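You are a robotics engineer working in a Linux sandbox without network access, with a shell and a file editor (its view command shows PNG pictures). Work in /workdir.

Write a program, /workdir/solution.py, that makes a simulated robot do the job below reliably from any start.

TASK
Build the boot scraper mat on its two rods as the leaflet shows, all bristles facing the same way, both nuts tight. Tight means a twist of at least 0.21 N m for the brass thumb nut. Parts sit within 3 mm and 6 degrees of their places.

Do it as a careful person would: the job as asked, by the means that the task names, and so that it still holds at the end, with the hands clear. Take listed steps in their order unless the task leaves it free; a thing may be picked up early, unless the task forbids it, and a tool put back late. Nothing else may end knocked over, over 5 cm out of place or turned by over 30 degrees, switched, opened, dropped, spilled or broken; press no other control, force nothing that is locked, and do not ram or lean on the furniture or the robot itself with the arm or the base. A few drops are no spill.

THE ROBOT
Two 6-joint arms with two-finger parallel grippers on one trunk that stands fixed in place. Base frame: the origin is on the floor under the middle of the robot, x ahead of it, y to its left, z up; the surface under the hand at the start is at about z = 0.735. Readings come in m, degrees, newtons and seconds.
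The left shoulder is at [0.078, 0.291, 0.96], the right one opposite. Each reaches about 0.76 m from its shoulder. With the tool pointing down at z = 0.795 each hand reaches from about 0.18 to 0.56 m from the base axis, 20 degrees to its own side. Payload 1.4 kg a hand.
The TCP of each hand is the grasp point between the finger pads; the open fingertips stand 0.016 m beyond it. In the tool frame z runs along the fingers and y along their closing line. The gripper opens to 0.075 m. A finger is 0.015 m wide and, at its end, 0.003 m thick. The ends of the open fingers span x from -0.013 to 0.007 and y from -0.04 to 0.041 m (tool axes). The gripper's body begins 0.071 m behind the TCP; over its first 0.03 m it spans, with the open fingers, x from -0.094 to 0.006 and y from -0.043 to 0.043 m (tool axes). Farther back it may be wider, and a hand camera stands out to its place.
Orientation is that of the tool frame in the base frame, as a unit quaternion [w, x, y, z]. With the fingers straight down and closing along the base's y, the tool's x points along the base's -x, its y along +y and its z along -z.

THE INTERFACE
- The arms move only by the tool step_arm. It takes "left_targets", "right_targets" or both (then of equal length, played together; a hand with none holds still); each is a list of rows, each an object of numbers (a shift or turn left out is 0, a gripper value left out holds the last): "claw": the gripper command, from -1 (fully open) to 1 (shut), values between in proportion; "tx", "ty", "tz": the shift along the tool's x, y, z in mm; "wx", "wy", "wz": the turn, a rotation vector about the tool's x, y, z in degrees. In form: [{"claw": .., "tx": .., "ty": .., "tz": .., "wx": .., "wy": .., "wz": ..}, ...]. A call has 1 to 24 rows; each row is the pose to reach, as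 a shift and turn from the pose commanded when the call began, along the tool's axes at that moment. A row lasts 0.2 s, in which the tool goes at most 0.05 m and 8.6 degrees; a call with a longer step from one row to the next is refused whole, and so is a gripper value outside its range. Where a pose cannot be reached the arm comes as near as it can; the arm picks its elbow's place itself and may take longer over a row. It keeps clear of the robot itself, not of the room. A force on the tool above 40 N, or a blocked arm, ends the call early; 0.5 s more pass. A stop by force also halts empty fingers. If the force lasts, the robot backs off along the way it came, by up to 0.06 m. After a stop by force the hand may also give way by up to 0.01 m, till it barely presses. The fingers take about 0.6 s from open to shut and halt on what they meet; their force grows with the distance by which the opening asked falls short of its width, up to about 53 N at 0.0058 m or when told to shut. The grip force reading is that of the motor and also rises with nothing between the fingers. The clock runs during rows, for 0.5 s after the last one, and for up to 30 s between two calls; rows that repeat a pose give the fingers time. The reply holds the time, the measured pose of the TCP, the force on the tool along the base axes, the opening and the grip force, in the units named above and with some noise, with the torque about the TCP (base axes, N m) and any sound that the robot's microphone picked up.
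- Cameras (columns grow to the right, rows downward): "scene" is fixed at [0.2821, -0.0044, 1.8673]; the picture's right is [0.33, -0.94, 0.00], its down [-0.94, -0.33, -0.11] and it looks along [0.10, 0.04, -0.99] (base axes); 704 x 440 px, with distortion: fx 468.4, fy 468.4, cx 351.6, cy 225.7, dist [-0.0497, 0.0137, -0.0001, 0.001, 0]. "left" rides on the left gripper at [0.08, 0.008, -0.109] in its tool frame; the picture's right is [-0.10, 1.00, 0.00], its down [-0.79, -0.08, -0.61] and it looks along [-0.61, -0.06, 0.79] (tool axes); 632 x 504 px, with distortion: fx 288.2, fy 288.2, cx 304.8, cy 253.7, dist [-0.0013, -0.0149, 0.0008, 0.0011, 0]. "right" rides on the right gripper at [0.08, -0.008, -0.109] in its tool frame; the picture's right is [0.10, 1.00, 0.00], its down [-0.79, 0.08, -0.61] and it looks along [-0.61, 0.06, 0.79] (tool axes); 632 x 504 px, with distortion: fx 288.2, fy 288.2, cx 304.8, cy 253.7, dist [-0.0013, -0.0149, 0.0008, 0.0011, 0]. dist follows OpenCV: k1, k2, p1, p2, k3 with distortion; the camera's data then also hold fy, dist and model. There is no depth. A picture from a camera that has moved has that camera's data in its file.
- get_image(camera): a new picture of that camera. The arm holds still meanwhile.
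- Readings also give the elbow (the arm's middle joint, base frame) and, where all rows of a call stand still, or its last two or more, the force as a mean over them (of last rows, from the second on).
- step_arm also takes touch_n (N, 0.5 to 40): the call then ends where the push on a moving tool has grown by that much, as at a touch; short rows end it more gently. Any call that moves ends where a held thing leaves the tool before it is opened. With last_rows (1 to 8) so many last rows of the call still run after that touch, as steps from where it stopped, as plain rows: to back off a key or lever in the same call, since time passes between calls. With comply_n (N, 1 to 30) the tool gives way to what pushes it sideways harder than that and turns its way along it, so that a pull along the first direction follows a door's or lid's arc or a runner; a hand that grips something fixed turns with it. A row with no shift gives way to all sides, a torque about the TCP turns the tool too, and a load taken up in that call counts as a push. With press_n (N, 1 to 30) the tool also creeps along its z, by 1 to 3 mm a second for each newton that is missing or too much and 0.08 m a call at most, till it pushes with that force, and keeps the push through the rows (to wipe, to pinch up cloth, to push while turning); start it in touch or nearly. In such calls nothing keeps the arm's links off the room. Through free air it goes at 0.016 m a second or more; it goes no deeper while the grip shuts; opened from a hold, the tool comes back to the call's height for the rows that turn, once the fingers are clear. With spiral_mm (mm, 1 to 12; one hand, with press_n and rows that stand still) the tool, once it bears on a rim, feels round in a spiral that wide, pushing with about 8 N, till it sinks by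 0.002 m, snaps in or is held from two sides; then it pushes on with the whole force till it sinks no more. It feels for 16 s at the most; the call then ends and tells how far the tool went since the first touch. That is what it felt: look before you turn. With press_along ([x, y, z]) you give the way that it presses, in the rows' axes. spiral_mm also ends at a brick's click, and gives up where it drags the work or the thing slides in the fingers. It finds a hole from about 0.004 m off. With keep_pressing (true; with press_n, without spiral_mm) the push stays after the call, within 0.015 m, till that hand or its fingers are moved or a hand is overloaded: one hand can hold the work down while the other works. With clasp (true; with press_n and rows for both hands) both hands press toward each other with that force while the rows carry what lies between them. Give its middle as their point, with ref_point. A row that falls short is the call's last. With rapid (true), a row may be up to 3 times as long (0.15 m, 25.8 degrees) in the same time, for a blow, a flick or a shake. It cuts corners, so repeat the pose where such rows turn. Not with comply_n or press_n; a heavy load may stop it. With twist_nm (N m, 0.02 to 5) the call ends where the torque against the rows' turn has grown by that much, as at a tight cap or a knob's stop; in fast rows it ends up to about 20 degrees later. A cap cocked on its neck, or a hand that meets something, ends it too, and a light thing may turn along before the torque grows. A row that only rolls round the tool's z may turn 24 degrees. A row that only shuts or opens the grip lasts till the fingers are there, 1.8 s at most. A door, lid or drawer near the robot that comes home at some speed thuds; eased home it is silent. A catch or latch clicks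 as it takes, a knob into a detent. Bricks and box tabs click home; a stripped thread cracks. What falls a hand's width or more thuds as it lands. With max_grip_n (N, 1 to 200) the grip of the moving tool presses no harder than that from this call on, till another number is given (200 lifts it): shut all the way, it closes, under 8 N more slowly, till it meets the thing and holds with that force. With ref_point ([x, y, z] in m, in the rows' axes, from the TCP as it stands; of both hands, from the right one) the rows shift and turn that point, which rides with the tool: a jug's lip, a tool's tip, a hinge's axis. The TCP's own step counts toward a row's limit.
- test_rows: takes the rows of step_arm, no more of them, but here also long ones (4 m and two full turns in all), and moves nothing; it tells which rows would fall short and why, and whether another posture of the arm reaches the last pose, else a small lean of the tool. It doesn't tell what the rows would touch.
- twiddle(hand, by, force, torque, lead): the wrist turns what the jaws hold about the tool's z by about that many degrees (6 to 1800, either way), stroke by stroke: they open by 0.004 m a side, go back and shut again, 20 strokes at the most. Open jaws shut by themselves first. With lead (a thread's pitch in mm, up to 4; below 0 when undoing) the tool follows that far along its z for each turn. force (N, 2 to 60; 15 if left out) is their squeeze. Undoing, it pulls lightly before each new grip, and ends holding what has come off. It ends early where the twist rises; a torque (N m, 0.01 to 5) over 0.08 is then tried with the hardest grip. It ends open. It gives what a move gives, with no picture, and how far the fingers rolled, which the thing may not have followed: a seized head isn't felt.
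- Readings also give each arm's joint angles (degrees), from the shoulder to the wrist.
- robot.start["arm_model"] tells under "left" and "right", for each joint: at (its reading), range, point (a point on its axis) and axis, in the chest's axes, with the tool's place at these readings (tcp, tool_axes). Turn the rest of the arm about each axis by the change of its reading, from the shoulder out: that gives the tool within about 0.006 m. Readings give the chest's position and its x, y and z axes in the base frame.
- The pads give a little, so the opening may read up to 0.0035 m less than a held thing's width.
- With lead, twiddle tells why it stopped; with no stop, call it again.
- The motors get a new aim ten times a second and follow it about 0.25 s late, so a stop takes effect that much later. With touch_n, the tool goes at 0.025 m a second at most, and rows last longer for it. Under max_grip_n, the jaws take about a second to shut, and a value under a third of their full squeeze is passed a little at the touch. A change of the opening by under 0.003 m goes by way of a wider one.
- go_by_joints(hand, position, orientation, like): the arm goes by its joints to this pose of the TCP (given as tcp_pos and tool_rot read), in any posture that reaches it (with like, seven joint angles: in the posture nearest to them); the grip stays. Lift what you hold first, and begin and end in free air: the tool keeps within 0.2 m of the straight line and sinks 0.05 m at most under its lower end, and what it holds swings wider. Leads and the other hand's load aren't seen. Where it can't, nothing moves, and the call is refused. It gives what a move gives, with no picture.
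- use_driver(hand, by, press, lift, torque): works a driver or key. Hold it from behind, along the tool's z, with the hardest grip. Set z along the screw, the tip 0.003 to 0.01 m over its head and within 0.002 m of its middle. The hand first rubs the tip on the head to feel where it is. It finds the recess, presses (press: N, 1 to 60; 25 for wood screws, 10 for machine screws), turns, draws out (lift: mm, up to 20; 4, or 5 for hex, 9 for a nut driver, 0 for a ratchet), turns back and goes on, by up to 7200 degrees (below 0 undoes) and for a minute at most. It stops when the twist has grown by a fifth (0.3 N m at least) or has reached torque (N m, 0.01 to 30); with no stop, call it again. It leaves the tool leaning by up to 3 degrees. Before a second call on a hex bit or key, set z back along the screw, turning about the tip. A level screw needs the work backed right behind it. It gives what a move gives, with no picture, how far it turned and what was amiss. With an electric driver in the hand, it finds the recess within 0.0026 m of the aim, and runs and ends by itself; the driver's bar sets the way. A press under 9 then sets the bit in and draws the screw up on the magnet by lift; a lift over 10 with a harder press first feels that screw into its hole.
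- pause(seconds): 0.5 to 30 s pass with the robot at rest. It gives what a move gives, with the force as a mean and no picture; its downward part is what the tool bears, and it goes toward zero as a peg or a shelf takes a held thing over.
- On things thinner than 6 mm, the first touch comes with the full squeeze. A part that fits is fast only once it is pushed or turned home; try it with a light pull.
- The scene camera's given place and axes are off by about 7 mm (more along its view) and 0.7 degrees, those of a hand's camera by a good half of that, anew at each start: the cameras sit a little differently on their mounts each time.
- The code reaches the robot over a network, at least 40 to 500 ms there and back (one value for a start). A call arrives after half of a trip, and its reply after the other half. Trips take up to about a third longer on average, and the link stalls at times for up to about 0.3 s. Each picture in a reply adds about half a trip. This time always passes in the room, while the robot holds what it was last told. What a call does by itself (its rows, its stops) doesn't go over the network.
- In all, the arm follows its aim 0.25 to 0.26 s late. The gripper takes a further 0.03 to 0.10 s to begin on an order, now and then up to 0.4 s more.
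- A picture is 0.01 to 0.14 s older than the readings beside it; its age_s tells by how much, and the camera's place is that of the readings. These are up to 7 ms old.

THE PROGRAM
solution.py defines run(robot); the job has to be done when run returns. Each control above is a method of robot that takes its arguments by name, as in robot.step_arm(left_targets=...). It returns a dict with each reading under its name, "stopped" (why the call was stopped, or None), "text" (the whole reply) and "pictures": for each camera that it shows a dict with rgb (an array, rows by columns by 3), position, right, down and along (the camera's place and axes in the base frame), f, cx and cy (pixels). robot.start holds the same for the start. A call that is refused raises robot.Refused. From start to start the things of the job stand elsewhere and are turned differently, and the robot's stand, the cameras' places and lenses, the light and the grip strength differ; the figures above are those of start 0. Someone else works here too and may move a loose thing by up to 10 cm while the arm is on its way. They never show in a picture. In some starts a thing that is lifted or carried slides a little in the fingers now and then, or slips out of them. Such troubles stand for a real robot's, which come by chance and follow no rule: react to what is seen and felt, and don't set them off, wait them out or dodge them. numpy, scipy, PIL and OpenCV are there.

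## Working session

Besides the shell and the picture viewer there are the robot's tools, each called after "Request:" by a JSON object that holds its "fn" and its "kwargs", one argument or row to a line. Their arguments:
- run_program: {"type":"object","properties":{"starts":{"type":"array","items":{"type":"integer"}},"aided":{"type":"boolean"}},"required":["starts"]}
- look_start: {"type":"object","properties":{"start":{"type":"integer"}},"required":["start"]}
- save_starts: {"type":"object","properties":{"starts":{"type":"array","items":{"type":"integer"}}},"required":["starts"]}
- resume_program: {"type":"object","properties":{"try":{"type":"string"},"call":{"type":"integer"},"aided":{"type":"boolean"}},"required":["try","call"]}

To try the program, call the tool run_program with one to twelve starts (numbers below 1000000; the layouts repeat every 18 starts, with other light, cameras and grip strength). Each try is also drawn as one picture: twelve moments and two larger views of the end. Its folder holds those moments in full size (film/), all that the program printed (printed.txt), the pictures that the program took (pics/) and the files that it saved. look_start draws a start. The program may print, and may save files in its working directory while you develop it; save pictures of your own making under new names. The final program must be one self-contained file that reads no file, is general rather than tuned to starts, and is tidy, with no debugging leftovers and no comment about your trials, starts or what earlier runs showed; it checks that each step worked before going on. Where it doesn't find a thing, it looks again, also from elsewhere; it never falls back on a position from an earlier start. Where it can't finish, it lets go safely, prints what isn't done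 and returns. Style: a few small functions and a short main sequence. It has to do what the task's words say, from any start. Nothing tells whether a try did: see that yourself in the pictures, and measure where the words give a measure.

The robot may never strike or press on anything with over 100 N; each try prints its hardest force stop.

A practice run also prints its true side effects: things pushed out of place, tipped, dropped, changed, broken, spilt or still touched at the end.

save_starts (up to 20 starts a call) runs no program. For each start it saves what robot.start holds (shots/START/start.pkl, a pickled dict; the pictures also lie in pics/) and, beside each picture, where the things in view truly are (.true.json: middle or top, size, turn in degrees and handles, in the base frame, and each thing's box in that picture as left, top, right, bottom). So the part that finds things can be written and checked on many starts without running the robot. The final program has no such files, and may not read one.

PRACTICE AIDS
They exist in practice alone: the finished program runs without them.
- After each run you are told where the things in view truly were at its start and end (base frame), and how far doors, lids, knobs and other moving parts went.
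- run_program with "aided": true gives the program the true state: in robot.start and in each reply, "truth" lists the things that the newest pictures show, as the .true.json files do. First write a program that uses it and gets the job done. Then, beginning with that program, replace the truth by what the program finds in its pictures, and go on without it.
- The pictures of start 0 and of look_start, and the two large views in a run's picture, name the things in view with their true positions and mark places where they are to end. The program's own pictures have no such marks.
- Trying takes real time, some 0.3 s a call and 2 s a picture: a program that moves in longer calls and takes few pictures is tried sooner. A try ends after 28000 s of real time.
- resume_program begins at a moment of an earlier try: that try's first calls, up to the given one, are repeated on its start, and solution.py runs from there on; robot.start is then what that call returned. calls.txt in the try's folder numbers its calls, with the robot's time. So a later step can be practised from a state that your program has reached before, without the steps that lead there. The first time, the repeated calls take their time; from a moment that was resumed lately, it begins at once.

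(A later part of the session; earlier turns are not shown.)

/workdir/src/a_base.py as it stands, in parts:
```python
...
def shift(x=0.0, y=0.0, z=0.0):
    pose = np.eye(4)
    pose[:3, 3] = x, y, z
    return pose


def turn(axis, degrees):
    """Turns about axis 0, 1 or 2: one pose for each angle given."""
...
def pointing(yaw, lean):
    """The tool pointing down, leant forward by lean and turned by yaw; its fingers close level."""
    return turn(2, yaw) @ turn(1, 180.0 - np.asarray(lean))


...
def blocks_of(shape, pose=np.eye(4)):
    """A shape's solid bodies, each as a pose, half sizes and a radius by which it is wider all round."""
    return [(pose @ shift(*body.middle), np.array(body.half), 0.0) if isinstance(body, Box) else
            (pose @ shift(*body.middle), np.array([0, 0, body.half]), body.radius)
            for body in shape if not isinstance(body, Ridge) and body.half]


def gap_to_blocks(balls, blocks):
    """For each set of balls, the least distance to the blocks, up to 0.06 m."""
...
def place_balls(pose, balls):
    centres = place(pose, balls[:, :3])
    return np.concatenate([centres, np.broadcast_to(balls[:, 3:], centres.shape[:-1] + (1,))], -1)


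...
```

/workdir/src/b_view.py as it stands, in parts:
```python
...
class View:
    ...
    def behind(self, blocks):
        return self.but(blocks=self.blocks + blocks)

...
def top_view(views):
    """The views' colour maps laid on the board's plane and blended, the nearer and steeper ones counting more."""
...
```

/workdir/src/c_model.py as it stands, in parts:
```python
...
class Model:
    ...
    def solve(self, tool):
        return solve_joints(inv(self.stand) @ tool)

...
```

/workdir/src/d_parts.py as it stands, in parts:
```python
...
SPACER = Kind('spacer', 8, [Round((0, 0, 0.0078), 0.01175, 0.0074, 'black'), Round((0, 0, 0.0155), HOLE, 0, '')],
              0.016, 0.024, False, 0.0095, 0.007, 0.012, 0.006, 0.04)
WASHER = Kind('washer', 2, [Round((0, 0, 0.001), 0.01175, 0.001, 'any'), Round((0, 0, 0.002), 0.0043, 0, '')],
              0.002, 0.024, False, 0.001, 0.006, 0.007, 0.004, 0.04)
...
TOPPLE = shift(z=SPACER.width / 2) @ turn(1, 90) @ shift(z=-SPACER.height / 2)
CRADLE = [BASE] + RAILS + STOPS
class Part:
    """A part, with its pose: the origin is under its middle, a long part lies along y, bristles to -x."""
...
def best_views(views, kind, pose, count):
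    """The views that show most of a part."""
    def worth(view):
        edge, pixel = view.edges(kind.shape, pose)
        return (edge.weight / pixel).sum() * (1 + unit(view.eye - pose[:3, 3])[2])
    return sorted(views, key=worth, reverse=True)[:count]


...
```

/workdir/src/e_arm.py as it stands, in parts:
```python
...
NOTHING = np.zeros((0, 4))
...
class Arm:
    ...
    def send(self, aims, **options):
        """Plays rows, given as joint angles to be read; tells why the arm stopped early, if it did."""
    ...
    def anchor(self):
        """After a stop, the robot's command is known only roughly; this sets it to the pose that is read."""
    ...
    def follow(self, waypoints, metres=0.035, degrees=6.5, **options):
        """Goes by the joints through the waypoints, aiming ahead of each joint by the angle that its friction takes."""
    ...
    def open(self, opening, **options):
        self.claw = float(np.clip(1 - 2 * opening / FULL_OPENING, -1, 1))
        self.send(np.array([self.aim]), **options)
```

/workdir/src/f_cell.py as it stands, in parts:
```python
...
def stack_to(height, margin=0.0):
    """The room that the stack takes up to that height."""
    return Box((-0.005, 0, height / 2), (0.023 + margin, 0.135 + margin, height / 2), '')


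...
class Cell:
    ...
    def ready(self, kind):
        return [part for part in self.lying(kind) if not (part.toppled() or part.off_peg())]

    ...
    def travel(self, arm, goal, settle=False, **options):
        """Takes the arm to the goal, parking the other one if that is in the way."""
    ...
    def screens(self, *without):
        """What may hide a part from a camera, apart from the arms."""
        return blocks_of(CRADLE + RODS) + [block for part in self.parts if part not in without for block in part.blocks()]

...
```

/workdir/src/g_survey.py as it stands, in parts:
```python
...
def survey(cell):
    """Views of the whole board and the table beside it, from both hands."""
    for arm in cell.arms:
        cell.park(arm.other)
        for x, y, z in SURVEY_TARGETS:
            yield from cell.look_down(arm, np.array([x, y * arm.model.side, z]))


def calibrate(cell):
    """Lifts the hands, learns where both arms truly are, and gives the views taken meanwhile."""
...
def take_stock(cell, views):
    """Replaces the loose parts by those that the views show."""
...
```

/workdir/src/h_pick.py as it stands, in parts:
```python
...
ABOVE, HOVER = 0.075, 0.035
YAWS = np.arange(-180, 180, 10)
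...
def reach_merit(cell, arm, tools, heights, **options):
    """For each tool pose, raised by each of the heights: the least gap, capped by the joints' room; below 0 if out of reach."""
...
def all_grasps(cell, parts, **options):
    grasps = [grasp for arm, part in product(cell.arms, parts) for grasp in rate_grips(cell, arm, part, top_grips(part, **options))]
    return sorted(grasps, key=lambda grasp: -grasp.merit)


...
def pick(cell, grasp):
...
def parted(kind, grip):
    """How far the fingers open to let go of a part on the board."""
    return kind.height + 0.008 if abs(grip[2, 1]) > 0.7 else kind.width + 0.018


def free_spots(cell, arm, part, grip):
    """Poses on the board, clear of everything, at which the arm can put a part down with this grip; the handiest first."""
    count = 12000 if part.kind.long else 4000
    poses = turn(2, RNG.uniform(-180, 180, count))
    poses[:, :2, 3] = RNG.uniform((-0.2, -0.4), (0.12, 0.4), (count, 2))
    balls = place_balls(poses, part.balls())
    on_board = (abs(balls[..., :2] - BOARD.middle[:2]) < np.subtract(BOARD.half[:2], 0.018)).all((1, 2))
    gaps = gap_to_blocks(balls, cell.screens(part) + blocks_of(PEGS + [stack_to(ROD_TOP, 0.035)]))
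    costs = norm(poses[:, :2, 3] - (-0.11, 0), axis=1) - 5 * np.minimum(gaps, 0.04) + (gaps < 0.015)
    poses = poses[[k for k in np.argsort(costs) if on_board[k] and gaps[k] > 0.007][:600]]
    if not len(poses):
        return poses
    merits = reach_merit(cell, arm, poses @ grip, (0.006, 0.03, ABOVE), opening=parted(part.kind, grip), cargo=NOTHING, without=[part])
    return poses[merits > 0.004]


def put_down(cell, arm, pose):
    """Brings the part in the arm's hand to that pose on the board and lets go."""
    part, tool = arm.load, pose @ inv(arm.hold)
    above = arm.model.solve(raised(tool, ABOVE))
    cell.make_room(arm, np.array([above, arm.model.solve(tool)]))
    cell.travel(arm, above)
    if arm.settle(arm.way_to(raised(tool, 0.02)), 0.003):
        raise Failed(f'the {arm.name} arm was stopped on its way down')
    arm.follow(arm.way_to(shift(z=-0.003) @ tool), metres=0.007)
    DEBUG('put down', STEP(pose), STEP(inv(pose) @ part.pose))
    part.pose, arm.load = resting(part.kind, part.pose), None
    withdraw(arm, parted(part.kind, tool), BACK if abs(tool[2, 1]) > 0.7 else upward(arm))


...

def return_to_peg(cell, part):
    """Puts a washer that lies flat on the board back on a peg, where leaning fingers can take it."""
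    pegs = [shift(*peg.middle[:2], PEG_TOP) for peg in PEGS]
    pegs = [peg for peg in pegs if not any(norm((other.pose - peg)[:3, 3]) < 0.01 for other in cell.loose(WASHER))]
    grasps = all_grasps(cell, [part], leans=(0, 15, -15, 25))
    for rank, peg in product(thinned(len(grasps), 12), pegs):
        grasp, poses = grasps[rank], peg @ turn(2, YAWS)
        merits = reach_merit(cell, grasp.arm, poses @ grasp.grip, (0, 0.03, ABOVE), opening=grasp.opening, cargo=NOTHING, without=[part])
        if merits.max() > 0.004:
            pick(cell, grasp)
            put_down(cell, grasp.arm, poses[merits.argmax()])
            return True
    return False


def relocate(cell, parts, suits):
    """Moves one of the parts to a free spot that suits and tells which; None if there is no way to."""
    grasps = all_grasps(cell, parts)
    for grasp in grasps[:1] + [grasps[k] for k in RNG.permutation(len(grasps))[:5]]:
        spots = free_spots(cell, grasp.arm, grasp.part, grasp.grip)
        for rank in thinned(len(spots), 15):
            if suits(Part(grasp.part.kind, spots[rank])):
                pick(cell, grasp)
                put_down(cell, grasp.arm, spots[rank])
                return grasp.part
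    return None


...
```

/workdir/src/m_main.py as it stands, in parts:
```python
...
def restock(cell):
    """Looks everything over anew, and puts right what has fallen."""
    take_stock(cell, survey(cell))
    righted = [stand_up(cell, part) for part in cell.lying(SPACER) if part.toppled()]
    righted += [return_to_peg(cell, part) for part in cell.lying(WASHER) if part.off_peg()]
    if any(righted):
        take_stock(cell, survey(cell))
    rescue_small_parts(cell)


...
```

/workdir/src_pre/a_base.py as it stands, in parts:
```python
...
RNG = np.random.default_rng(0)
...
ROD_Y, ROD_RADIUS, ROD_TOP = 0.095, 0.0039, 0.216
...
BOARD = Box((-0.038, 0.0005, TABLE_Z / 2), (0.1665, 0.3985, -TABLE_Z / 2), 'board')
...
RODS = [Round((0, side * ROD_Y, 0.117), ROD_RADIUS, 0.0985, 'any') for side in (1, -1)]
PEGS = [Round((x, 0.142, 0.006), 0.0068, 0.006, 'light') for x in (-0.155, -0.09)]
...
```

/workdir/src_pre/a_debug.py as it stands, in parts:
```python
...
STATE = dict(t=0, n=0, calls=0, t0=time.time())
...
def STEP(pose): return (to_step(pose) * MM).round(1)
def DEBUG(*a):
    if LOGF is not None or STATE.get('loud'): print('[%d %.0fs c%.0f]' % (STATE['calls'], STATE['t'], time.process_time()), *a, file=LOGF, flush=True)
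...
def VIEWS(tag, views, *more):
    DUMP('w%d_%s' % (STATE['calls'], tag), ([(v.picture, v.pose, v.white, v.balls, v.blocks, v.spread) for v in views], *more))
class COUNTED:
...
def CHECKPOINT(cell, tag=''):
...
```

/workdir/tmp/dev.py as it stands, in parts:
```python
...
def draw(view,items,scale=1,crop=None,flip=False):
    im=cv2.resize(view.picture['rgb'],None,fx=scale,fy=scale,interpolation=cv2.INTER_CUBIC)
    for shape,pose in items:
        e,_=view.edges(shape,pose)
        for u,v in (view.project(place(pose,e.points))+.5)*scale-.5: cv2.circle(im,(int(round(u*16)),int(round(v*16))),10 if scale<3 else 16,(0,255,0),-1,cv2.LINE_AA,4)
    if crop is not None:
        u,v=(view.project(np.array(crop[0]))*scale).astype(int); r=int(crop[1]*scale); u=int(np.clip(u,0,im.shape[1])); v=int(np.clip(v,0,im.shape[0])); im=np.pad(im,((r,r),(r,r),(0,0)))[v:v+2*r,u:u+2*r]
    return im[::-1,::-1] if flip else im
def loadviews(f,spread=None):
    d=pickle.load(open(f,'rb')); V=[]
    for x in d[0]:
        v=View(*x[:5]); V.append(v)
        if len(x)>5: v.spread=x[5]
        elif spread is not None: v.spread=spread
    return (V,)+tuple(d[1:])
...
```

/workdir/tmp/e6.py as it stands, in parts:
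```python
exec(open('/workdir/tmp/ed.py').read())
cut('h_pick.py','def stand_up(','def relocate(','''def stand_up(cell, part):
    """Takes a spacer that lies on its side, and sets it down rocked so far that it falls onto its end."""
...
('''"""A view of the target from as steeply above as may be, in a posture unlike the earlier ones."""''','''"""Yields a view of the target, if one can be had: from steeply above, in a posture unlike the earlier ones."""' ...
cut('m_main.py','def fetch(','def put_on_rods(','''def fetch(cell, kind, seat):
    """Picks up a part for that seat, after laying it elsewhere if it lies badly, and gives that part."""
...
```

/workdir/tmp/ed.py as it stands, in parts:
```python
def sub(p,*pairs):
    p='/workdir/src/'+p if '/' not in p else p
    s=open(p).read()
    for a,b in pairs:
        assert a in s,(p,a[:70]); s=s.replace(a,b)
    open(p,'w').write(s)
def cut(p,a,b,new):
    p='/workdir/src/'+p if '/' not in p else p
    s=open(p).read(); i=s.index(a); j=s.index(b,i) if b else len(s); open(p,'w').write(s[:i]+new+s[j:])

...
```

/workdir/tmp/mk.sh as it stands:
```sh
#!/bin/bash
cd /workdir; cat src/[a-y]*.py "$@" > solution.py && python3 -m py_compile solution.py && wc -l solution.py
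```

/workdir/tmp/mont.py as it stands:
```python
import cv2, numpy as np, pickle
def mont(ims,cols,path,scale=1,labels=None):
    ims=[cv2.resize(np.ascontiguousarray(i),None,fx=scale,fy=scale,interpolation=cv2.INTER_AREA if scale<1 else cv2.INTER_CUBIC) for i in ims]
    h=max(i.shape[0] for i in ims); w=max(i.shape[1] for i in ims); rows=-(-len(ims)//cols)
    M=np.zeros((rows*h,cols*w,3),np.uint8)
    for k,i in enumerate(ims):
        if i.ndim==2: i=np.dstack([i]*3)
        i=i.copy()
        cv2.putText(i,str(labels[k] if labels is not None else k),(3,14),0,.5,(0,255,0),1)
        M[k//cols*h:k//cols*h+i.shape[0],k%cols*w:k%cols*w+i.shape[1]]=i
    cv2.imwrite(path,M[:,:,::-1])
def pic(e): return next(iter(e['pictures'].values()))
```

```bash
cd /workdir && cat > tmp/z3.py <<'EOF'


def run(robot):
    cell = Cell(COUNTED(robot))
    take_stock(cell, calibrate(cell))
    for k in range(2):
        try:
            grasp = all_grasps(cell, cell.ready(WASHER), leans=[30], tilts=[0])[0]; arm = grasp.arm
            spots = free_spots(cell, arm, grasp.part, grasp.grip)
            pick(cell, grasp)
            spot = spots[0] if k == 0 else spots[len(spots) // 2]
            cell.travel(arm, arm.model.solve(shift(z=0.07) @ spot @ grasp.grip))
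            DEBUG('DROP', STEP(spot)); arm.load = None; arm.open(0.06); grasp.part.pose = spot
        except Failed as f: print(f)
        try:
            grasp = all_grasps(cell, cell.ready(SPACER), leans=[44], tilts=[0])[0]; arm = grasp.arm
            rocked = shift(z=0.0135) @ pointing(0, -28) @ shift(*-(inv(grasp.grip) @ [0, 0, 0.008, 1])[:3])
            spots = free_spots(cell, arm, grasp.part, shift(z=0.004) @ rocked)
            pick(cell, grasp); arm.hold = inv(shift(z=0.004) @ rocked)
            put_down(cell, arm, spots[0 if k == 0 else len(spots) // 2]); grasp.part.pose = grasp.part.pose @ TOPPLE
        except (Failed, IndexError) as f: print(f)
    for arm in cell.arms:
        arm.adrift = True; arm.anchor(); arm.send(np.array([arm.aim])); arm.follow(arm.joints + [0, -5, 0, 0, 0, 0])
    VIEWS('fallen', list(survey(cell)))
    CHECKPOINT(cell, 'fallen')
    print('end', STATE['calls'], round(STATE['t']), round(time.time() - STATE['t0']))
EOF
tmp/mk.sh tmp/z3.py
```

```text
2049 solution.py
```

Request:
{"fn": "run_program", "kwargs": {
  "starts": [48,37],
  "aided": false
}}

```text
start 48: the program crashed; ended at 112 s after 42 calls; force stops 0; side effects: mat washer0 is still touched; picture: runs/015_start48/film.png
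truly, at the start (base frame, m): coir bristle bar middle [0.391, 0.074, 0.758], turned 0.0 degrees; black spacer middle [0.235, -0.061, 0.755], turned -144.0 degrees; black spacer middle [0.485, -0.077, 0.755], turned 111.0 degrees; dark wooden slat middle [0.392, -0.345, 0.756], turned 0.0 degrees; black spacer middle [0.313, -0.068, 0.755], turned 145.0 degrees; black spacer middle [0.477, -0.191, 0.755], turned 179.0 degrees; coir bristle bar middle [0.391, 0.151, 0.758], turned 0.0 degrees; black spacer middle [0.338, -0.173, 0.755], turned -49.0 degrees; black spacer middle [0.228, 0.083, 0.755], turned 176.0 degrees; dark wooden slat middle [0.392, -0.415, 0.756], turned 0.0 degrees; black spacer middle [0.277, -0.209, 0.755], turned -24.0 degrees; black spacer middle [0.226, -0.414, 0.755], turned 4.0 degrees; coir bristle bar middle [0.424, 0.244, 0.758], turned 173.0 degrees; dark wooden slat middle [0.376, -0.579, 0.752], turned 31.0 degrees; wide washer middle [0.271, 0.007, 0.76], turned 90.0 degrees; wide washer middle [0.336, 0.007, 0.76], turned 90.0 degrees
truly, at the end (base frame, m): coir bristle bar middle [0.391, 0.074, 0.758], turned 0.0 degrees; black spacer middle [0.235, -0.061, 0.755], turned -144.0 degrees; black spacer middle [0.485, -0.077, 0.755], turned 111.0 degrees; dark wooden slat middle [0.392, -0.345, 0.756], turned 0.0 degrees; black spacer middle [0.313, -0.068, 0.755], turned 145.0 degrees; black spacer middle [0.477, -0.191, 0.755], turned 179.0 degrees; coir bristle bar middle [0.391, 0.151, 0.758], turned 0.0 degrees; black spacer middle [0.338, -0.173, 0.755], turned -49.0 degrees; black spacer middle [0.228, 0.083, 0.755], turned 176.0 degrees; dark wooden slat middle [0.392, -0.415, 0.756], turned 0.0 degrees; black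 spacer middle [0.277, -0.209, 0.755], turned -24.0 degrees; black spacer middle [0.226, -0.414, 0.755], turned 4.0 degrees; coir bristle bar middle [0.424, 0.244, 0.758], turned 173.0 degrees; dark wooden slat middle [0.376, -0.579, 0.752], turned 31.0 degrees; wide washer middle [0.271, 0.006, 0.833], turned 93.0 degrees; wide washer middle [0.336, 0.007, 0.76], turned 90.0 degrees
Traceback (most recent call last):
  File "solution.py", line 2034, in run
    spot = spots[0] if k == 0 else spots[len(spots) // 2]
           ~~~~~^^^
IndexError: index 0 is out of bounds for axis 0 with size 0

start 37: the program crashed; ended at 117 s after 42 calls; force stops 0; side effects: mat washer0 is still touched; picture: runs/015_start37/film.png
truly, at the start (base frame, m): coir bristle bar middle [0.441, 0.224, 0.758], turned 0.0 degrees; black spacer middle [0.428, -0.082, 0.755], turned 124.0 degrees; black spacer middle [0.278, 0.037, 0.755], turned -57.0 degrees; dark wooden slat middle [0.442, -0.195, 0.756], turned 0.0 degrees; black spacer middle [0.372, -0.136, 0.755], turned 101.0 degrees; black spacer middle [0.423, 0.09, 0.755], turned -126.0 degrees; coir bristle bar middle [0.441, 0.301, 0.758], turned 0.0 degrees; black spacer middle [0.539, 0.088, 0.755], turned 30.0 degrees; black spacer middle [0.31, 0.117, 0.755], turned -25.0 degrees; dark wooden slat middle [0.442, -0.265, 0.756], turned 0.0 degrees; black spacer middle [0.333, -0.03, 0.755], turned -18.0 degrees; black spacer middle [0.423, -0.029, 0.755], turned -57.0 degrees; coir bristle bar middle [0.43, 0.461, 0.746], turned -172.0 degrees; dark wooden slat middle [0.454, -0.383, 0.756], turned 170.0 degrees; wide washer middle [0.321, 0.157, 0.76], turned 90.0 degrees; wide washer middle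 [0.386, 0.157, 0.76], turned 90.0 degrees
truly, at the end (base frame, m): coir bristle bar middle [0.441, 0.224, 0.758], turned 0.0 degrees; black spacer middle [0.428, -0.082, 0.755], turned 124.0 degrees; black spacer middle [0.278, 0.037, 0.755], turned -57.0 degrees; dark wooden slat middle [0.442, -0.195, 0.756], turned 0.0 degrees; black spacer middle [0.372, -0.136, 0.755], turned 101.0 degrees; black spacer middle [0.423, 0.09, 0.755], turned -126.0 degrees; coir bristle bar middle [0.441, 0.301, 0.758], turned 0.0 degrees; black spacer middle [0.539, 0.088, 0.755], turned 30.0 degrees; black spacer middle [0.31, 0.117, 0.755], turned -25.0 degrees; dark wooden slat middle [0.442, -0.265, 0.756], turned 0.0 degrees; black spacer middle [0.333, -0.03, 0.755], turned -18.0 degrees; black spacer middle [0.423, -0.029, 0.755], turned -57.0 degrees; coir bristle bar middle [0.43, 0.461, 0.746], turned -172.0 degrees; dark wooden slat middle [0.454, -0.383, 0.756], turned 170.0 degrees; wide washer middle [0.321, 0.158, 0.835], turned 89.0 degrees; wide washer middle [0.386, 0.157, 0.76], turned 90.0 degrees
Traceback (most recent call last):
  File "solution.py", line 2034, in run
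    spot = spots[0] if k == 0 else spots[len(spots) // 2]
           ~~~~~^^^
IndexError: index 0 is out of bounds for axis 0 with size 0
```

```bash
cd /workdir && cat > tmp/e7.py <<'EOF'
exec(open('/workdir/tmp/ed.py').read())
cut('h_pick.py','def free_spots(','def put_down(','''def clear_places(cell, part):
    """Poses on the board at which a part lies clear of everything, the handiest first; a washer belongs on a peg."""
    if part.kind is WASHER:
        poses = np.vstack([shift(*peg.middle[:2], PEG_TOP) @ turn(2, YAWS) for peg in PEGS])
        return poses[gap_to_blocks(place_balls(poses, part.balls()), cell.screens(part)) > 0.004]
    count = 12000 if part.kind.long else 4000
    poses = turn(2, RNG.uniform(-180, 180, count))
    poses[:, :2, 3] = RNG.uniform((-0.2, -0.4), (0.12, 0.4), (count, 2))
    balls = place_balls(poses, part.balls())
    on_board = (abs(balls[..., :2] - BOARD.middle[:2]) < np.subtract(BOARD.half[:2], 0.018)).all((1, 2))
    gaps = gap_to_blocks(balls, cell.screens(part) + blocks_of(PEGS + [stack_to(ROD_TOP, 0.035)]))
    costs = norm(poses[:, :2, 3] - (-0.11, 0), axis=1) - 5 * np.minimum(gaps, 0.04) + (gaps < 0.015)
    return poses[[k for k in np.argsort(costs) if on_board[k] and gaps[k] > 0.007][:600]]


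def free_spots(cell, arm, part, grip):
    """The clear places at which the arm can put a part down with this grip."""
    poses = clear_places(cell, part)
    if not len(poses):
        return poses
    merits = reach_merit(cell, arm, poses @ grip, (0.006, 0.03, ABOVE), opening=parted(part.kind, grip), cargo=NOTHING, without=[part])
    return poses[merits > 0.004]


''')
cut('h_pick.py','def return_to_peg(','def relocate(','')
sub('h_pick.py',('def relocate(cell, parts, suits):','def relocate(cell, parts, suits=bool):'))
sub('m_main.py',('return_to_peg(cell, part) for','relocate(cell, [part]) for'))
sub('/workdir/tmp/z3.py',('''            spots = free_spots(cell, arm, grasp.part, grasp.grip)
''','''            spots = free_spots(cell, arm, Part(SPACER, grasp.part.pose), shift(z=0.07) @ grasp.grip)
'''))
EOF
python3 tmp/e7.py; tmp/mk.sh tmp/z3.py; grep -v " send \|settle\|show" runs/015_start48/debug.txt | cut -c1-170 | tail -42
```

```text
2042 solution.py
[30 66s c31] fix right 0.71 0.65 [365.] [-0.9  2.6 -0.1  0.4  0.1  0.2] sd [0.1 0.2 0.4 0.1 0.  0. ]
[32 75s c32] fix right 0.88 0.78 [258.] [-6.6 -7.9 -2.3 -0.4  0.4  0.1] sd [0.2 0.2 0.5 0.1 0.1 0. ]
[34 78s c32] fix right 0.69 0.67 [335.] [-4.7 -3.5 -4.4 -0.4  0.4  0.1] sd [0.2 0.5 0.4 0.1 0.1 0. ]
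[34 78s c34] mount 0.84 [ 2.8 -5.3  5.6] [ 3.7 -6.4  5.5]
[34 78s c34] mount 0.89 [ 1.   2.3 -3. ] [ 1.2  3.2 -5.7]
[34 78s c35] fix left 0.77 0.67 [410.] [-0.5 -0.6 -0.  -0.1 -0.  -0.2] sd [0.2 0.2 0.2 0.  0.1 0.1]
[34 78s c35] fix right 0.86 0.7 [366.] [-0.2  1.5 -0.1  0.2  0.1  0.1] sd [0.2 0.1 0.2 0.  0.1 0.1]
[34 78s c35] fix left 0.8 0.75 [408.] [ 2.6  1.5 -0.3  0.  -0.1  0.3] sd [0.2 0.1 0.4 0.  0.1 0.1]
[34 78s c35] fix left 0.82 0.73 [371.] [-1.1  0.8 -2.6  0.2  0.1 -0.1] sd [0.2 0.2 0.3 0.  0.1 0.1]
[34 78s c35] fix left 0.79 0.73 [232.] [-0.7 -0.2 -0.1 -0.   0.1  0. ] sd [0.3 0.2 0.6 0.1 0.1 0.1]
[34 78s c36] fix left 0.84 0.72 [408.] [ 0.  -1.8  0.7 -0.1 -0.1 -0.2] sd [0.1 0.1 0.3 0.  0.  0. ]
[34 78s c36] fix left 0.58 0.18 [42.] [-2.6  2.2 -4.6  0.4  0.2 -0.4] sd [1.5 0.6 1.9 0.3 0.3 0.2]
[34 78s c36] fix left 0.56 0.15 [35.] [-1.3  0.5 -0.7 -0.   0.2  0.2] sd [1.1 0.3 1.5 0.2 0.2 0.1]
[34 78s c37] fix right 0.76 0.66 [363.] [-0.9  1.4  0.1  0.1  0.1  0. ] sd [0.1 0.2 0.4 0.1 0.  0. ]
[34 78s c37] fix right 0.85 0.72 [399.] [-0.3  1.1  0.2  0.2  0.1 -0.1] sd [0.2 0.2 0.4 0.1 0.1 0. ]
[34 78s c37] fix right 0.86 0.71 [412.] [-0.3 -0.7 -0.7 -0.   0.1 -0.2] sd [0.1 0.3 0.4 0.1 0.  0. ]
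[34 78s c38] fix right 0.72 0.66 [365.] [-1.7  1.2 -0.3  0.2  0.2  0.1] sd [0.1 0.2 0.4 0.1 0.  0. ]
[34 78s c38] fix right 0.88 0.78 [259.] [-1.7 -2.3 -1.1 -0.2  0.1  0.1] sd [0.1 0.2 0.4 0.1 0.1 0. ]
[34 78s c38] fix right 0.73 0.7 [315.] [-3.4 -2.5 -3.3 -0.3  0.3  0.1] sd [0.2 0.5 0.4 0.1 0.1 0. ]
[34 78s c41] bristle bar 0.76 0.83 0.9 0.87 [110. 110. 106.  84.] [-34.8 213.7   0.2   0.1  -0.2  89.9]
[34 78s c42] bristle bar 0.69 0.78 0.86 0.83 [109. 112.  96. 110.] [-35.1 290.2   0.5  -0.1   0.5  90.1]
[34 78s c43] bristle bar 0.67 0.85 0.82 0.8 [105.  99. 101.  91.] [ -3.  373.5   0.5   0.5   0.6 -96.6]
[34 78s c44] slat 0.86 0.83 0.96 0.95 [60. 79. 53. 89.] [ -35.2 -278.6    0.8    0.5   -0.3   89.7]
[34 78s c45] slat 0.83 0.9 0.93 0.9 [82. 78. 80.  7.] [ -50.7 -441.5   -3.4    2.6   -5.3  120.5]
[34 78s c46] slat 0.79 0.85 0.93 0.84 [85. 89. 76. 83.] [ -35.1 -209.3    0.3    0.6   -0.5   89.9]
[34 78s c47] spacer 0.68 0.73 0.89 0.82 [65. 66. 66. 66.] [ 50.5 -55.4  -0.3   0.1  -0.   -0. ]
[34 78s c47] spacer 0.84 0.87 0.95 0.89 [66. 66. 65. 66.] [-113.3   67.3    0.1    0.2   -0.2    0. ]
[34 78s c47] spacer 0.72 0.78 0.88 0.87 [66. 66. 66. 66.] [-88.4 -37.7   0.1   0.1  -0.2  -0. ]
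[34 78s c47] spacer 0.72 0.8 0.88 0.83 [66. 66. 66. 66.] [-149.3  -73.8    0.1    0.1   -0.1    0. ]
[34 78s c48] spacer 0.71 0.84 0.86 0.82 [65. 66. 66. 66.] [58.4 58.3  0.   0.  -0.1  0. ]
[34 78s c48] spacer 0.45 0.5 0.75 0.74 [66. 66. 66. 66.] [-197.7  217.8    0.4    0.1    0.    -0. ]
[34 78s c48] spacer 0.5 0.62 0.77 0.69 [66. 66. 66. 66.] [-190.9   74.6    0.1    0.1   -0.     0. ]
[34 78s c48] spacer 0.6 0.65 0.82 0.81 [66. 66. 66. 66.] [-199.9 -277.5    0.5    0.1   -0.1    0. ]
[34 78s c50] nut 0.61 0.84 0.79 0.71 [62. 61. 59. 62.] [-136.4 -138.1    0.1    0.1    0.     0. ]
[34 78s c50] nut 0.73 0.78 0.89 0.87 [62. 62. 62. 62.] [-199.1 -113.1    0.1    0.1    0.    -0. ]
[34 78s c50] washer 0.35 0.59 0.6 0.58 [48. 48. 48. 48.] [-154.5  142.1   12.1   -0.1   -0.     0. ]
[34 78s c50] washer 0.34 0.6 0.59 0.57 [48. 48. 48. 48.] [-89.6 141.9  12.1   0.   -0.   -0. ]
[34 78s c50] stock [('bristle bar', 3), ('slat', 3), ('spacer', 8), ('nut', 2), ('washer', 2)]
[34 78s c50] pick right washer 8.3 [-154.5  142.1   12.1   -0.1   -0.     0. ] tool z [-0.09  0.49 -0.87] 0.041999999999999996
[39 106s c51] lying washer 0.75 0.84 0.76 [60.] [-3.6  1.4  1.6  0.  -0.   0. ]
[40 108s c51] at grasp [ 1.   0.7 -0.6 -0.2  0.   0. ] dz 0.1
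[41 110s c51] closed washer 0.0221 58.8
```

Request:
{"fn": "run_program", "kwargs": {
  "starts": [48,37],
  "aided": false
}}

```text
start 48: the program ran to its end; ended at 252 s after 108 calls; force stops 0; side effects: none; picture: runs/016_start48/film.png
truly, at the start (base frame, m): coir bristle bar middle [0.391, 0.074, 0.758], turned 0.0 degrees; black spacer middle [0.235, -0.061, 0.755], turned -144.0 degrees; black spacer middle [0.485, -0.077, 0.755], turned 111.0 degrees; dark wooden slat middle [0.392, -0.345, 0.756], turned 0.0 degrees; black spacer middle [0.313, -0.068, 0.755], turned 145.0 degrees; black spacer middle [0.477, -0.191, 0.755], turned 179.0 degrees; coir bristle bar middle [0.391, 0.151, 0.758], turned 0.0 degrees; black spacer middle [0.338, -0.173, 0.755], turned -49.0 degrees; black spacer middle [0.228, 0.083, 0.755], turned 176.0 degrees; dark wooden slat middle [0.392, -0.415, 0.756], turned 0.0 degrees; black spacer middle [0.277, -0.209, 0.755], turned -24.0 degrees; black spacer middle [0.226, -0.414, 0.755], turned 4.0 degrees; coir bristle bar middle [0.424, 0.244, 0.758], turned 173.0 degrees; dark wooden slat middle [0.376, -0.579, 0.752], turned 31.0 degrees; wide washer middle [0.271, 0.007, 0.76], turned 90.0 degrees; wide washer middle [0.336, 0.007, 0.76], turned 90.0 degrees
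truly, at the end (base frame, m): coir bristle bar middle [0.391, 0.074, 0.758], turned 0.0 degrees; black spacer middle [0.248, -0.079, 0.758], turned 180.0 degrees; black spacer middle [0.485, -0.077, 0.755], turned 111.0 degrees; dark wooden slat middle [0.392, -0.345, 0.756], turned 0.0 degrees; black spacer middle [0.313, -0.068, 0.755], turned 145.0 degrees; black spacer middle [0.477, -0.191, 0.755], turned 179.0 degrees; coir bristle bar middle [0.391, 0.151, 0.758], turned 0.0 degrees; black spacer middle [0.338, -0.173, 0.755], turned -49.0 degrees; black spacer middle [0.228, 0.083, 0.755], turned 176.0 degrees; dark wooden slat middle [0.392, -0.415, 0.756], turned 0.0 degrees; black spacer middle [0.277, -0.209, 0.755], turned -24.0 degrees; black spacer middle [0.226, -0.414, 0.755], turned 4.0 degrees; coir bristle bar middle [0.424, 0.244, 0.758], turned 173.0 degrees; dark wooden slat middle [0.376, -0.579, 0.752], turned 31.0 degrees; wide washer middle [0.289, -0.09, 0.748], turned -127.0 degrees; wide washer middle [0.286, -0.126, 0.748], turned 39.0 degrees
a spacer is not where it was
end 108 252 315

start 37: the program ran to its end; ended at 273 s after 113 calls; force stops 0; side effects: none; picture: runs/016_start37/film.png
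truly, at the start (base frame, m): coir bristle bar middle [0.441, 0.224, 0.758], turned 0.0 degrees; black spacer middle [0.428, -0.082, 0.755], turned 124.0 degrees; black spacer middle [0.278, 0.037, 0.755], turned -57.0 degrees; dark wooden slat middle [0.442, -0.195, 0.756], turned 0.0 degrees; black spacer middle [0.372, -0.136, 0.755], turned 101.0 degrees; black spacer middle [0.423, 0.09, 0.755], turned -126.0 degrees; coir bristle bar middle [0.441, 0.301, 0.758], turned 0.0 degrees; black spacer middle [0.539, 0.088, 0.755], turned 30.0 degrees; black spacer middle [0.31, 0.117, 0.755], turned -25.0 degrees; dark wooden slat middle [0.442, -0.265, 0.756], turned 0.0 degrees; black spacer middle [0.333, -0.03, 0.755], turned -18.0 degrees; black spacer middle [0.423, -0.029, 0.755], turned -57.0 degrees; coir bristle bar middle [0.43, 0.461, 0.746], turned -172.0 degrees; dark wooden slat middle [0.454, -0.383, 0.756], turned 170.0 degrees; wide washer middle [0.321, 0.157, 0.76], turned 90.0 degrees; wide washer middle [0.386, 0.157, 0.76], turned 90.0 degrees
truly, at the end (base frame, m): coir bristle bar middle [0.441, 0.224, 0.758], turned 0.0 degrees; black spacer middle [0.428, -0.082, 0.755], turned 124.0 degrees; black spacer middle [0.278, 0.037, 0.755], turned -57.0 degrees; dark wooden slat middle [0.442, -0.195, 0.756], turned 0.0 degrees; black spacer middle [0.36, 0.094, 0.758], turned -72.0 degrees; black spacer middle [0.423, 0.09, 0.755], turned -126.0 degrees; coir bristle bar middle [0.441, 0.301, 0.758], turned 0.0 degrees; black spacer middle [0.539, 0.088, 0.755], turned 30.0 degrees; black spacer middle [0.415, -0.317, 0.758], turned 17.0 degrees; dark wooden slat middle [0.446, -0.265, 0.756], turned 0.0 degrees; black spacer middle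 [0.333, -0.03, 0.755], turned -18.0 degrees; black spacer middle [0.423, -0.029, 0.755], turned -57.0 degrees; coir bristle bar middle [0.43, 0.461, 0.746], turned -172.0 degrees; dark wooden slat middle [0.454, -0.383, 0.756], turned 170.0 degrees; wide washer middle [0.362, 0.043, 0.748], turned 171.0 degrees; wide washer middle [0.514, 0.376, 0.748], turned 104.0 degrees
end 113 273 306
```

```bash
cd /workdir && for s in 48 37; do grep -A1 "anchor" runs/016_start$s/debug.txt | cut -c1-200; grep "DROP\|put down\|CHECK\|lying\|washer" runs/016_start$s/debug.txt | grep -v show | cut -c1-160; done; cat > tmp/t36.py <<'EOF'
from dev import *
ims=[]
for s,x0,y0,P in ((48,.4262,-.135,[(.248,-.079,.012),(.289,-.09,0),(.286,-.126,0)]),(37,.476,.015,[(.36,.094,.012),(.415,-.317,.012),(.362,.043,0),(.514,.376,0)])):
    (V,)=loadviews(glob.glob(f'runs/016_start{s}/w*_fallen.pkl')[0]); V=[v.behind(blocks_of(CRADLE+RODS)) for v in V]
    plan=top_view(V); b=(plan['black']*150).clip(0,255).astype(np.uint8)
    for p in P:
        pose=shift(p[0]-x0,p[1]-y0,p[2])
        for v in best_views(V,SPACER,pose,3): ims.append(draw(v,[],5,(pose[:3,3],22),True))
mont(ims,6,'tmp/a.png',1.0)
EOF
OMP_NUM_THREADS=1 python3 tmp/t36.py
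```

```text
[76 190s c57] anchor left [ 0.02  0.02  0.03 -0.04 -0.    0.02] None
[77 193s c57]    send l 1  err [ 0.1 -0.  -0.3] F [-0.7, 0.7, 1.1] M [0.03, 0.0, -0.04] w 0.0421 
--
[79 194s c57] anchor right [ 0.08 -0.03  0.03 -0.04 -0.12 -0.06] None
[80 196s c57]    send r 1  err [ 0.  -0.1  0. ] F [0.3, 0.3, -0.2] M [-0.01, -0.02, 0.01] w 0.0417 
[35 78s c51] washer 0.52 0.67 0.77 0.69 [48. 48. 48. 48.] [-154.6  142.1   12.1    0.    -0.1   -0. ]
[35 78s c51] washer 0.48 0.57 0.75 0.7 [48. 48. 48. 48.] [-89.5 141.7  12.2   0.1  -0.2  -0. ]
[35 78s c51] stock [('bristle bar', 3), ('slat', 3), ('spacer', 8), ('nut', 2), ('washer', 2)]
[35 78s c51] pick left washer 8.3 [-89.5 141.7  12.2   0.1  -0.2  -0. ] tool z [ 0.44  0.25 -0.86] 0.041999999999999996
[39 105s c52] lying washer 0.78 0.83 0.75 [59.] [ 0.2 -3.5 -0.3 -0.2  0.1  0. ]
[41 108s c52] closed washer 0.0222 58.8
[43 114s c52] DROP [-141.4    5.8    0.     0.     0.   -51.5]
[50 136s c54] lying spacer 0.91 0.82 0.77 [66.] [0.2 0.5 1.  0.3 0.  0. ]
[56 148s c54] put down [-176.5   50.2    0.     0.     0.    88.1] [ 0.4  0.   1.5 -0.2  0.1  0. ]
[58 152s c54] pick left washer 8.3 [-154.6  142.1   12.1    0.    -0.1   -0. ] tool z [-0.32 -0.38 -0.87] 0.041999999999999996
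[64 167s c55] lying washer 0.66 0.87 0.83 [59.] [-0.1 -4.8  0.8  0.1 -0.2  0. ]
[66 171s c55] closed washer 0.0218 58.8
[69 179s c55] DROP [-139.7   40.8    0.     0.     0.   143.9]
[75 190s c57] lying spacer 0.58 0.49 0.42 [66.] [ 0.5 -5.2  1.  -0.  -0.  -0. ]
[108 252s c63] CHECKPOINT 108 fallen
[79 192s c33] anchor left [-0.03 -0.05  0.05 -0.11 -0.03 -0.06] None
[80 194s c33]    send l 1  err [ 0.3 -0.3  0.3] F [1.1, 0.0, 0.1] M [0.0, 0.01, 0.02] w 0.0598 
--
[82 196s c33] anchor right [-0.05  0.14 -0.04 -0.07 -0.17  0.03] None
[83 198s c33]    send r 1  err [ 0.2 -0.6 -0.3] F [0.2, -0.2, -0.5] M [0.03, -0.06, -0.02] w 0.042 
[32 66s c29] washer 0.53 0.71 0.76 0.69 [48. 48. 48. 48.] [-155.1  142.3   12.1    0.1    0.     0. ]
[32 66s c29] washer 0.64 0.8 0.82 0.75 [48. 48. 48. 48.] [-90.2 142.1  12.1  -0.1  -0.1   0. ]
[32 66s c29] stock [('bristle bar', 3), ('slat', 3), ('spacer', 8), ('nut', 2), ('washer', 2)]
[32 66s c29] pick left washer 8.3 [-155.1  142.3   12.1    0.1    0.     0. ] tool z [ 0.17 -0.47 -0.87] 0.041999999999999996
[36 95s c30] lying washer 0.62 0.87 0.82 [60.] [-0.3 -1.3  0.3  0.   0.  -0. ]
[38 99s c30] closed washer 0.0226 51.2
[40 106s c30] DROP [-116.8   25.2    0.     0.     0.    81.1]
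[45 114s c30] lying spacer 0.88 0.9 0.81 [66.] [-0.6 -2.7  4.6 -0.  -0.4 -0. ]
[52 134s c31] put down [-117.6   78.8    0.    -0.    -0.  -162.3] [-1.3  2.3 -1.7  0.5  0.3 -0.1]
[54 138s c31] pick left washer 8.3 [-90.2 142.1  12.1  -0.1  -0.1   0. ] tool z [ 0.38 -0.32 -0.86] 0.041999999999999996
[58 147s c31] lying washer 0.69 0.83 0.8 [59.] [-0.  -1.8 -0.2 -0.   0.2 -0. ]
[60 151s c31] closed washer 0.0226 51.2
[62 157s c31] DROP [ 36.2 360.8   0.    0.    0.   13.4]
[68 169s c32] lying spacer 0.81 0.91 0.87 [66.] [-3.1  3.1  4.6  0.3 -0.2 -0. ]
[76 188s c33] put down [ -58.3 -337.     0.     0.     0.   107.3] [ 0.7  1.6 -1.3 -0.1  0.  -0.3]
[113 273s c39] CHECKPOINT 113 fallen
```

View /workdir/tmp/a.png

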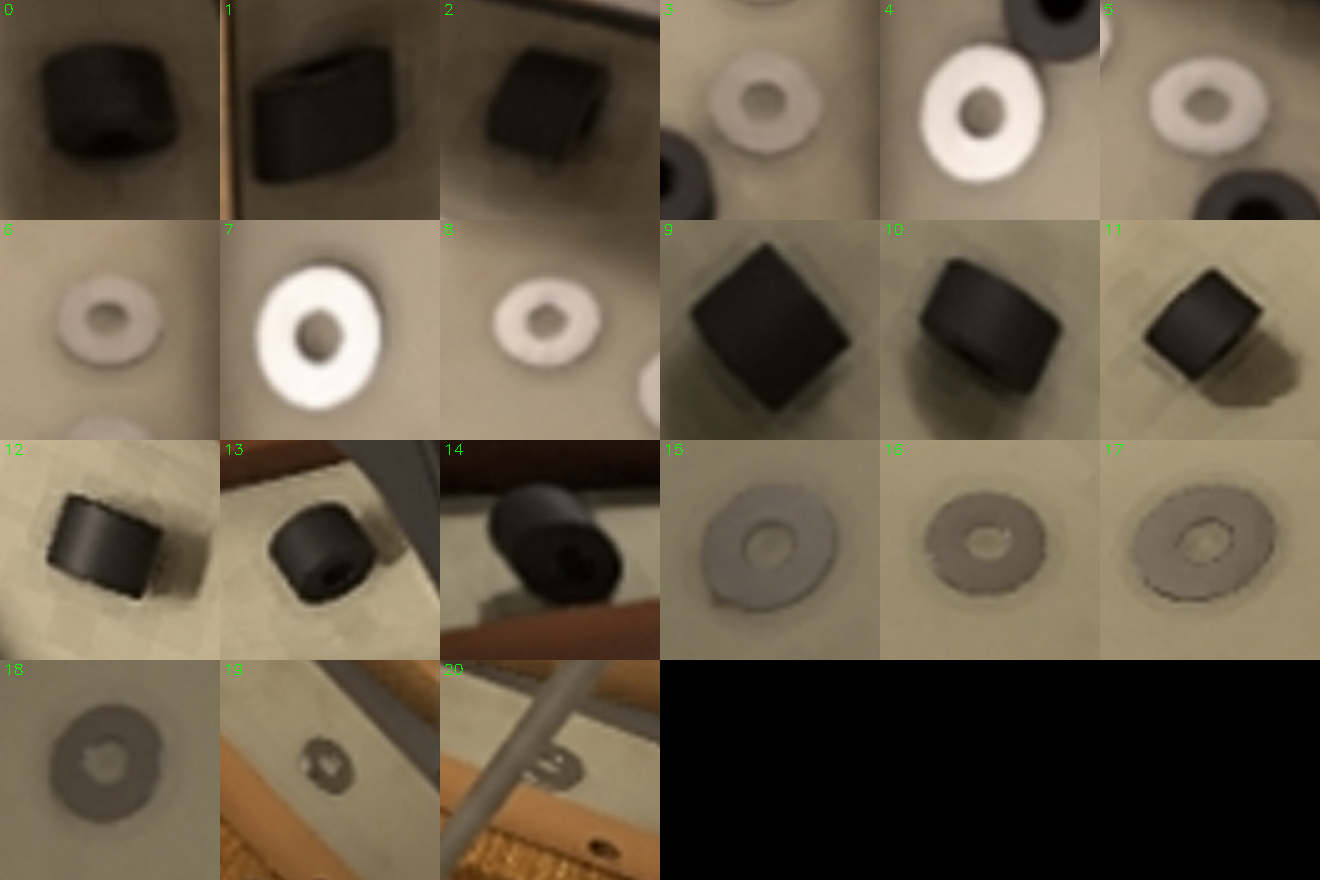

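```bash
cd /workdir && sed -n 14,26p src/b_view.py && cat > tmp/t37.py <<'EOF'
from dev import *
ims=[]
for f in glob.glob('runs/016_start*/w*_fallen.pkl')+['runs/014_start41/w39_stock.pkl','runs/014_start49/w32_stock.pkl','runs/014_start51/w33_stock.pkl','runs/014_start42/w32_stock.pkl']:
    (V,)=loadviews(f); V=[v.behind(blocks_of(CRADLE+RODS)) for v in V]
    for v in V:
        tone=np.log((v.rgb+3)/(v.white+3)); v.maps={'y':(tone[...,2]-tone[...,1]).astype(np.float32),'r':(tone[...,0]+tone[...,2]-2*tone[...,1]).astype(np.float32)}
    plan=top_view(V)
    for k in 'yr': ims.append(cv2.resize((plan[k]*600+100).clip(0,255).astype(np.uint8)[::-1,::-1][:,100:460],None,fx=1.2,fy=1.2))
mont(ims,4,'tmp/a.png',1.0)
EOF
OMP_NUM_THREADS=1 python3 tmp/t37.py
```

```text
def colour_maps(rgb, white):
    """How much each pixel looks like each material, judged against the board's colour.

    Black has no upper end, so that a black thing stands out in shadow too."""
    tone = np.log((rgb + 3) / (white + 3)).astype(np.float32)
    light, red, yellow = tone[..., 1], tone[..., 0] - tone[..., 1], tone[..., 1] - tone[..., 2]
    wood, golden = ramp(red, 0.12, 0.2) * ramp(red, 0.75, 0.6), yellow - red
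    maps = {'board': ramp(red, 0.17, 0.09) * ramp(light, -0.75, -0.3) * ramp(yellow, -0.12, -0.03) * ramp(yellow, 0.25, 0.13),
            'dark': wood * ramp(golden, 0.05, -0.04) * ramp(light, -0.25, -0.5),
            'light': wood * ramp(golden, -0.04, 0.03) * ramp(golden, 0.25, 0.15) * ramp(light, -1.4, -1.0),
            'coir': wood * ramp(golden, 0.12, 0.22) * ramp(golden, 0.7, 0.5),
            'brass': ramp(golden, 0.4, 0.6),
            'black': np.maximum(-light - 1.5 * np.maximum(red - 0.1, 0), -0.2)}
```

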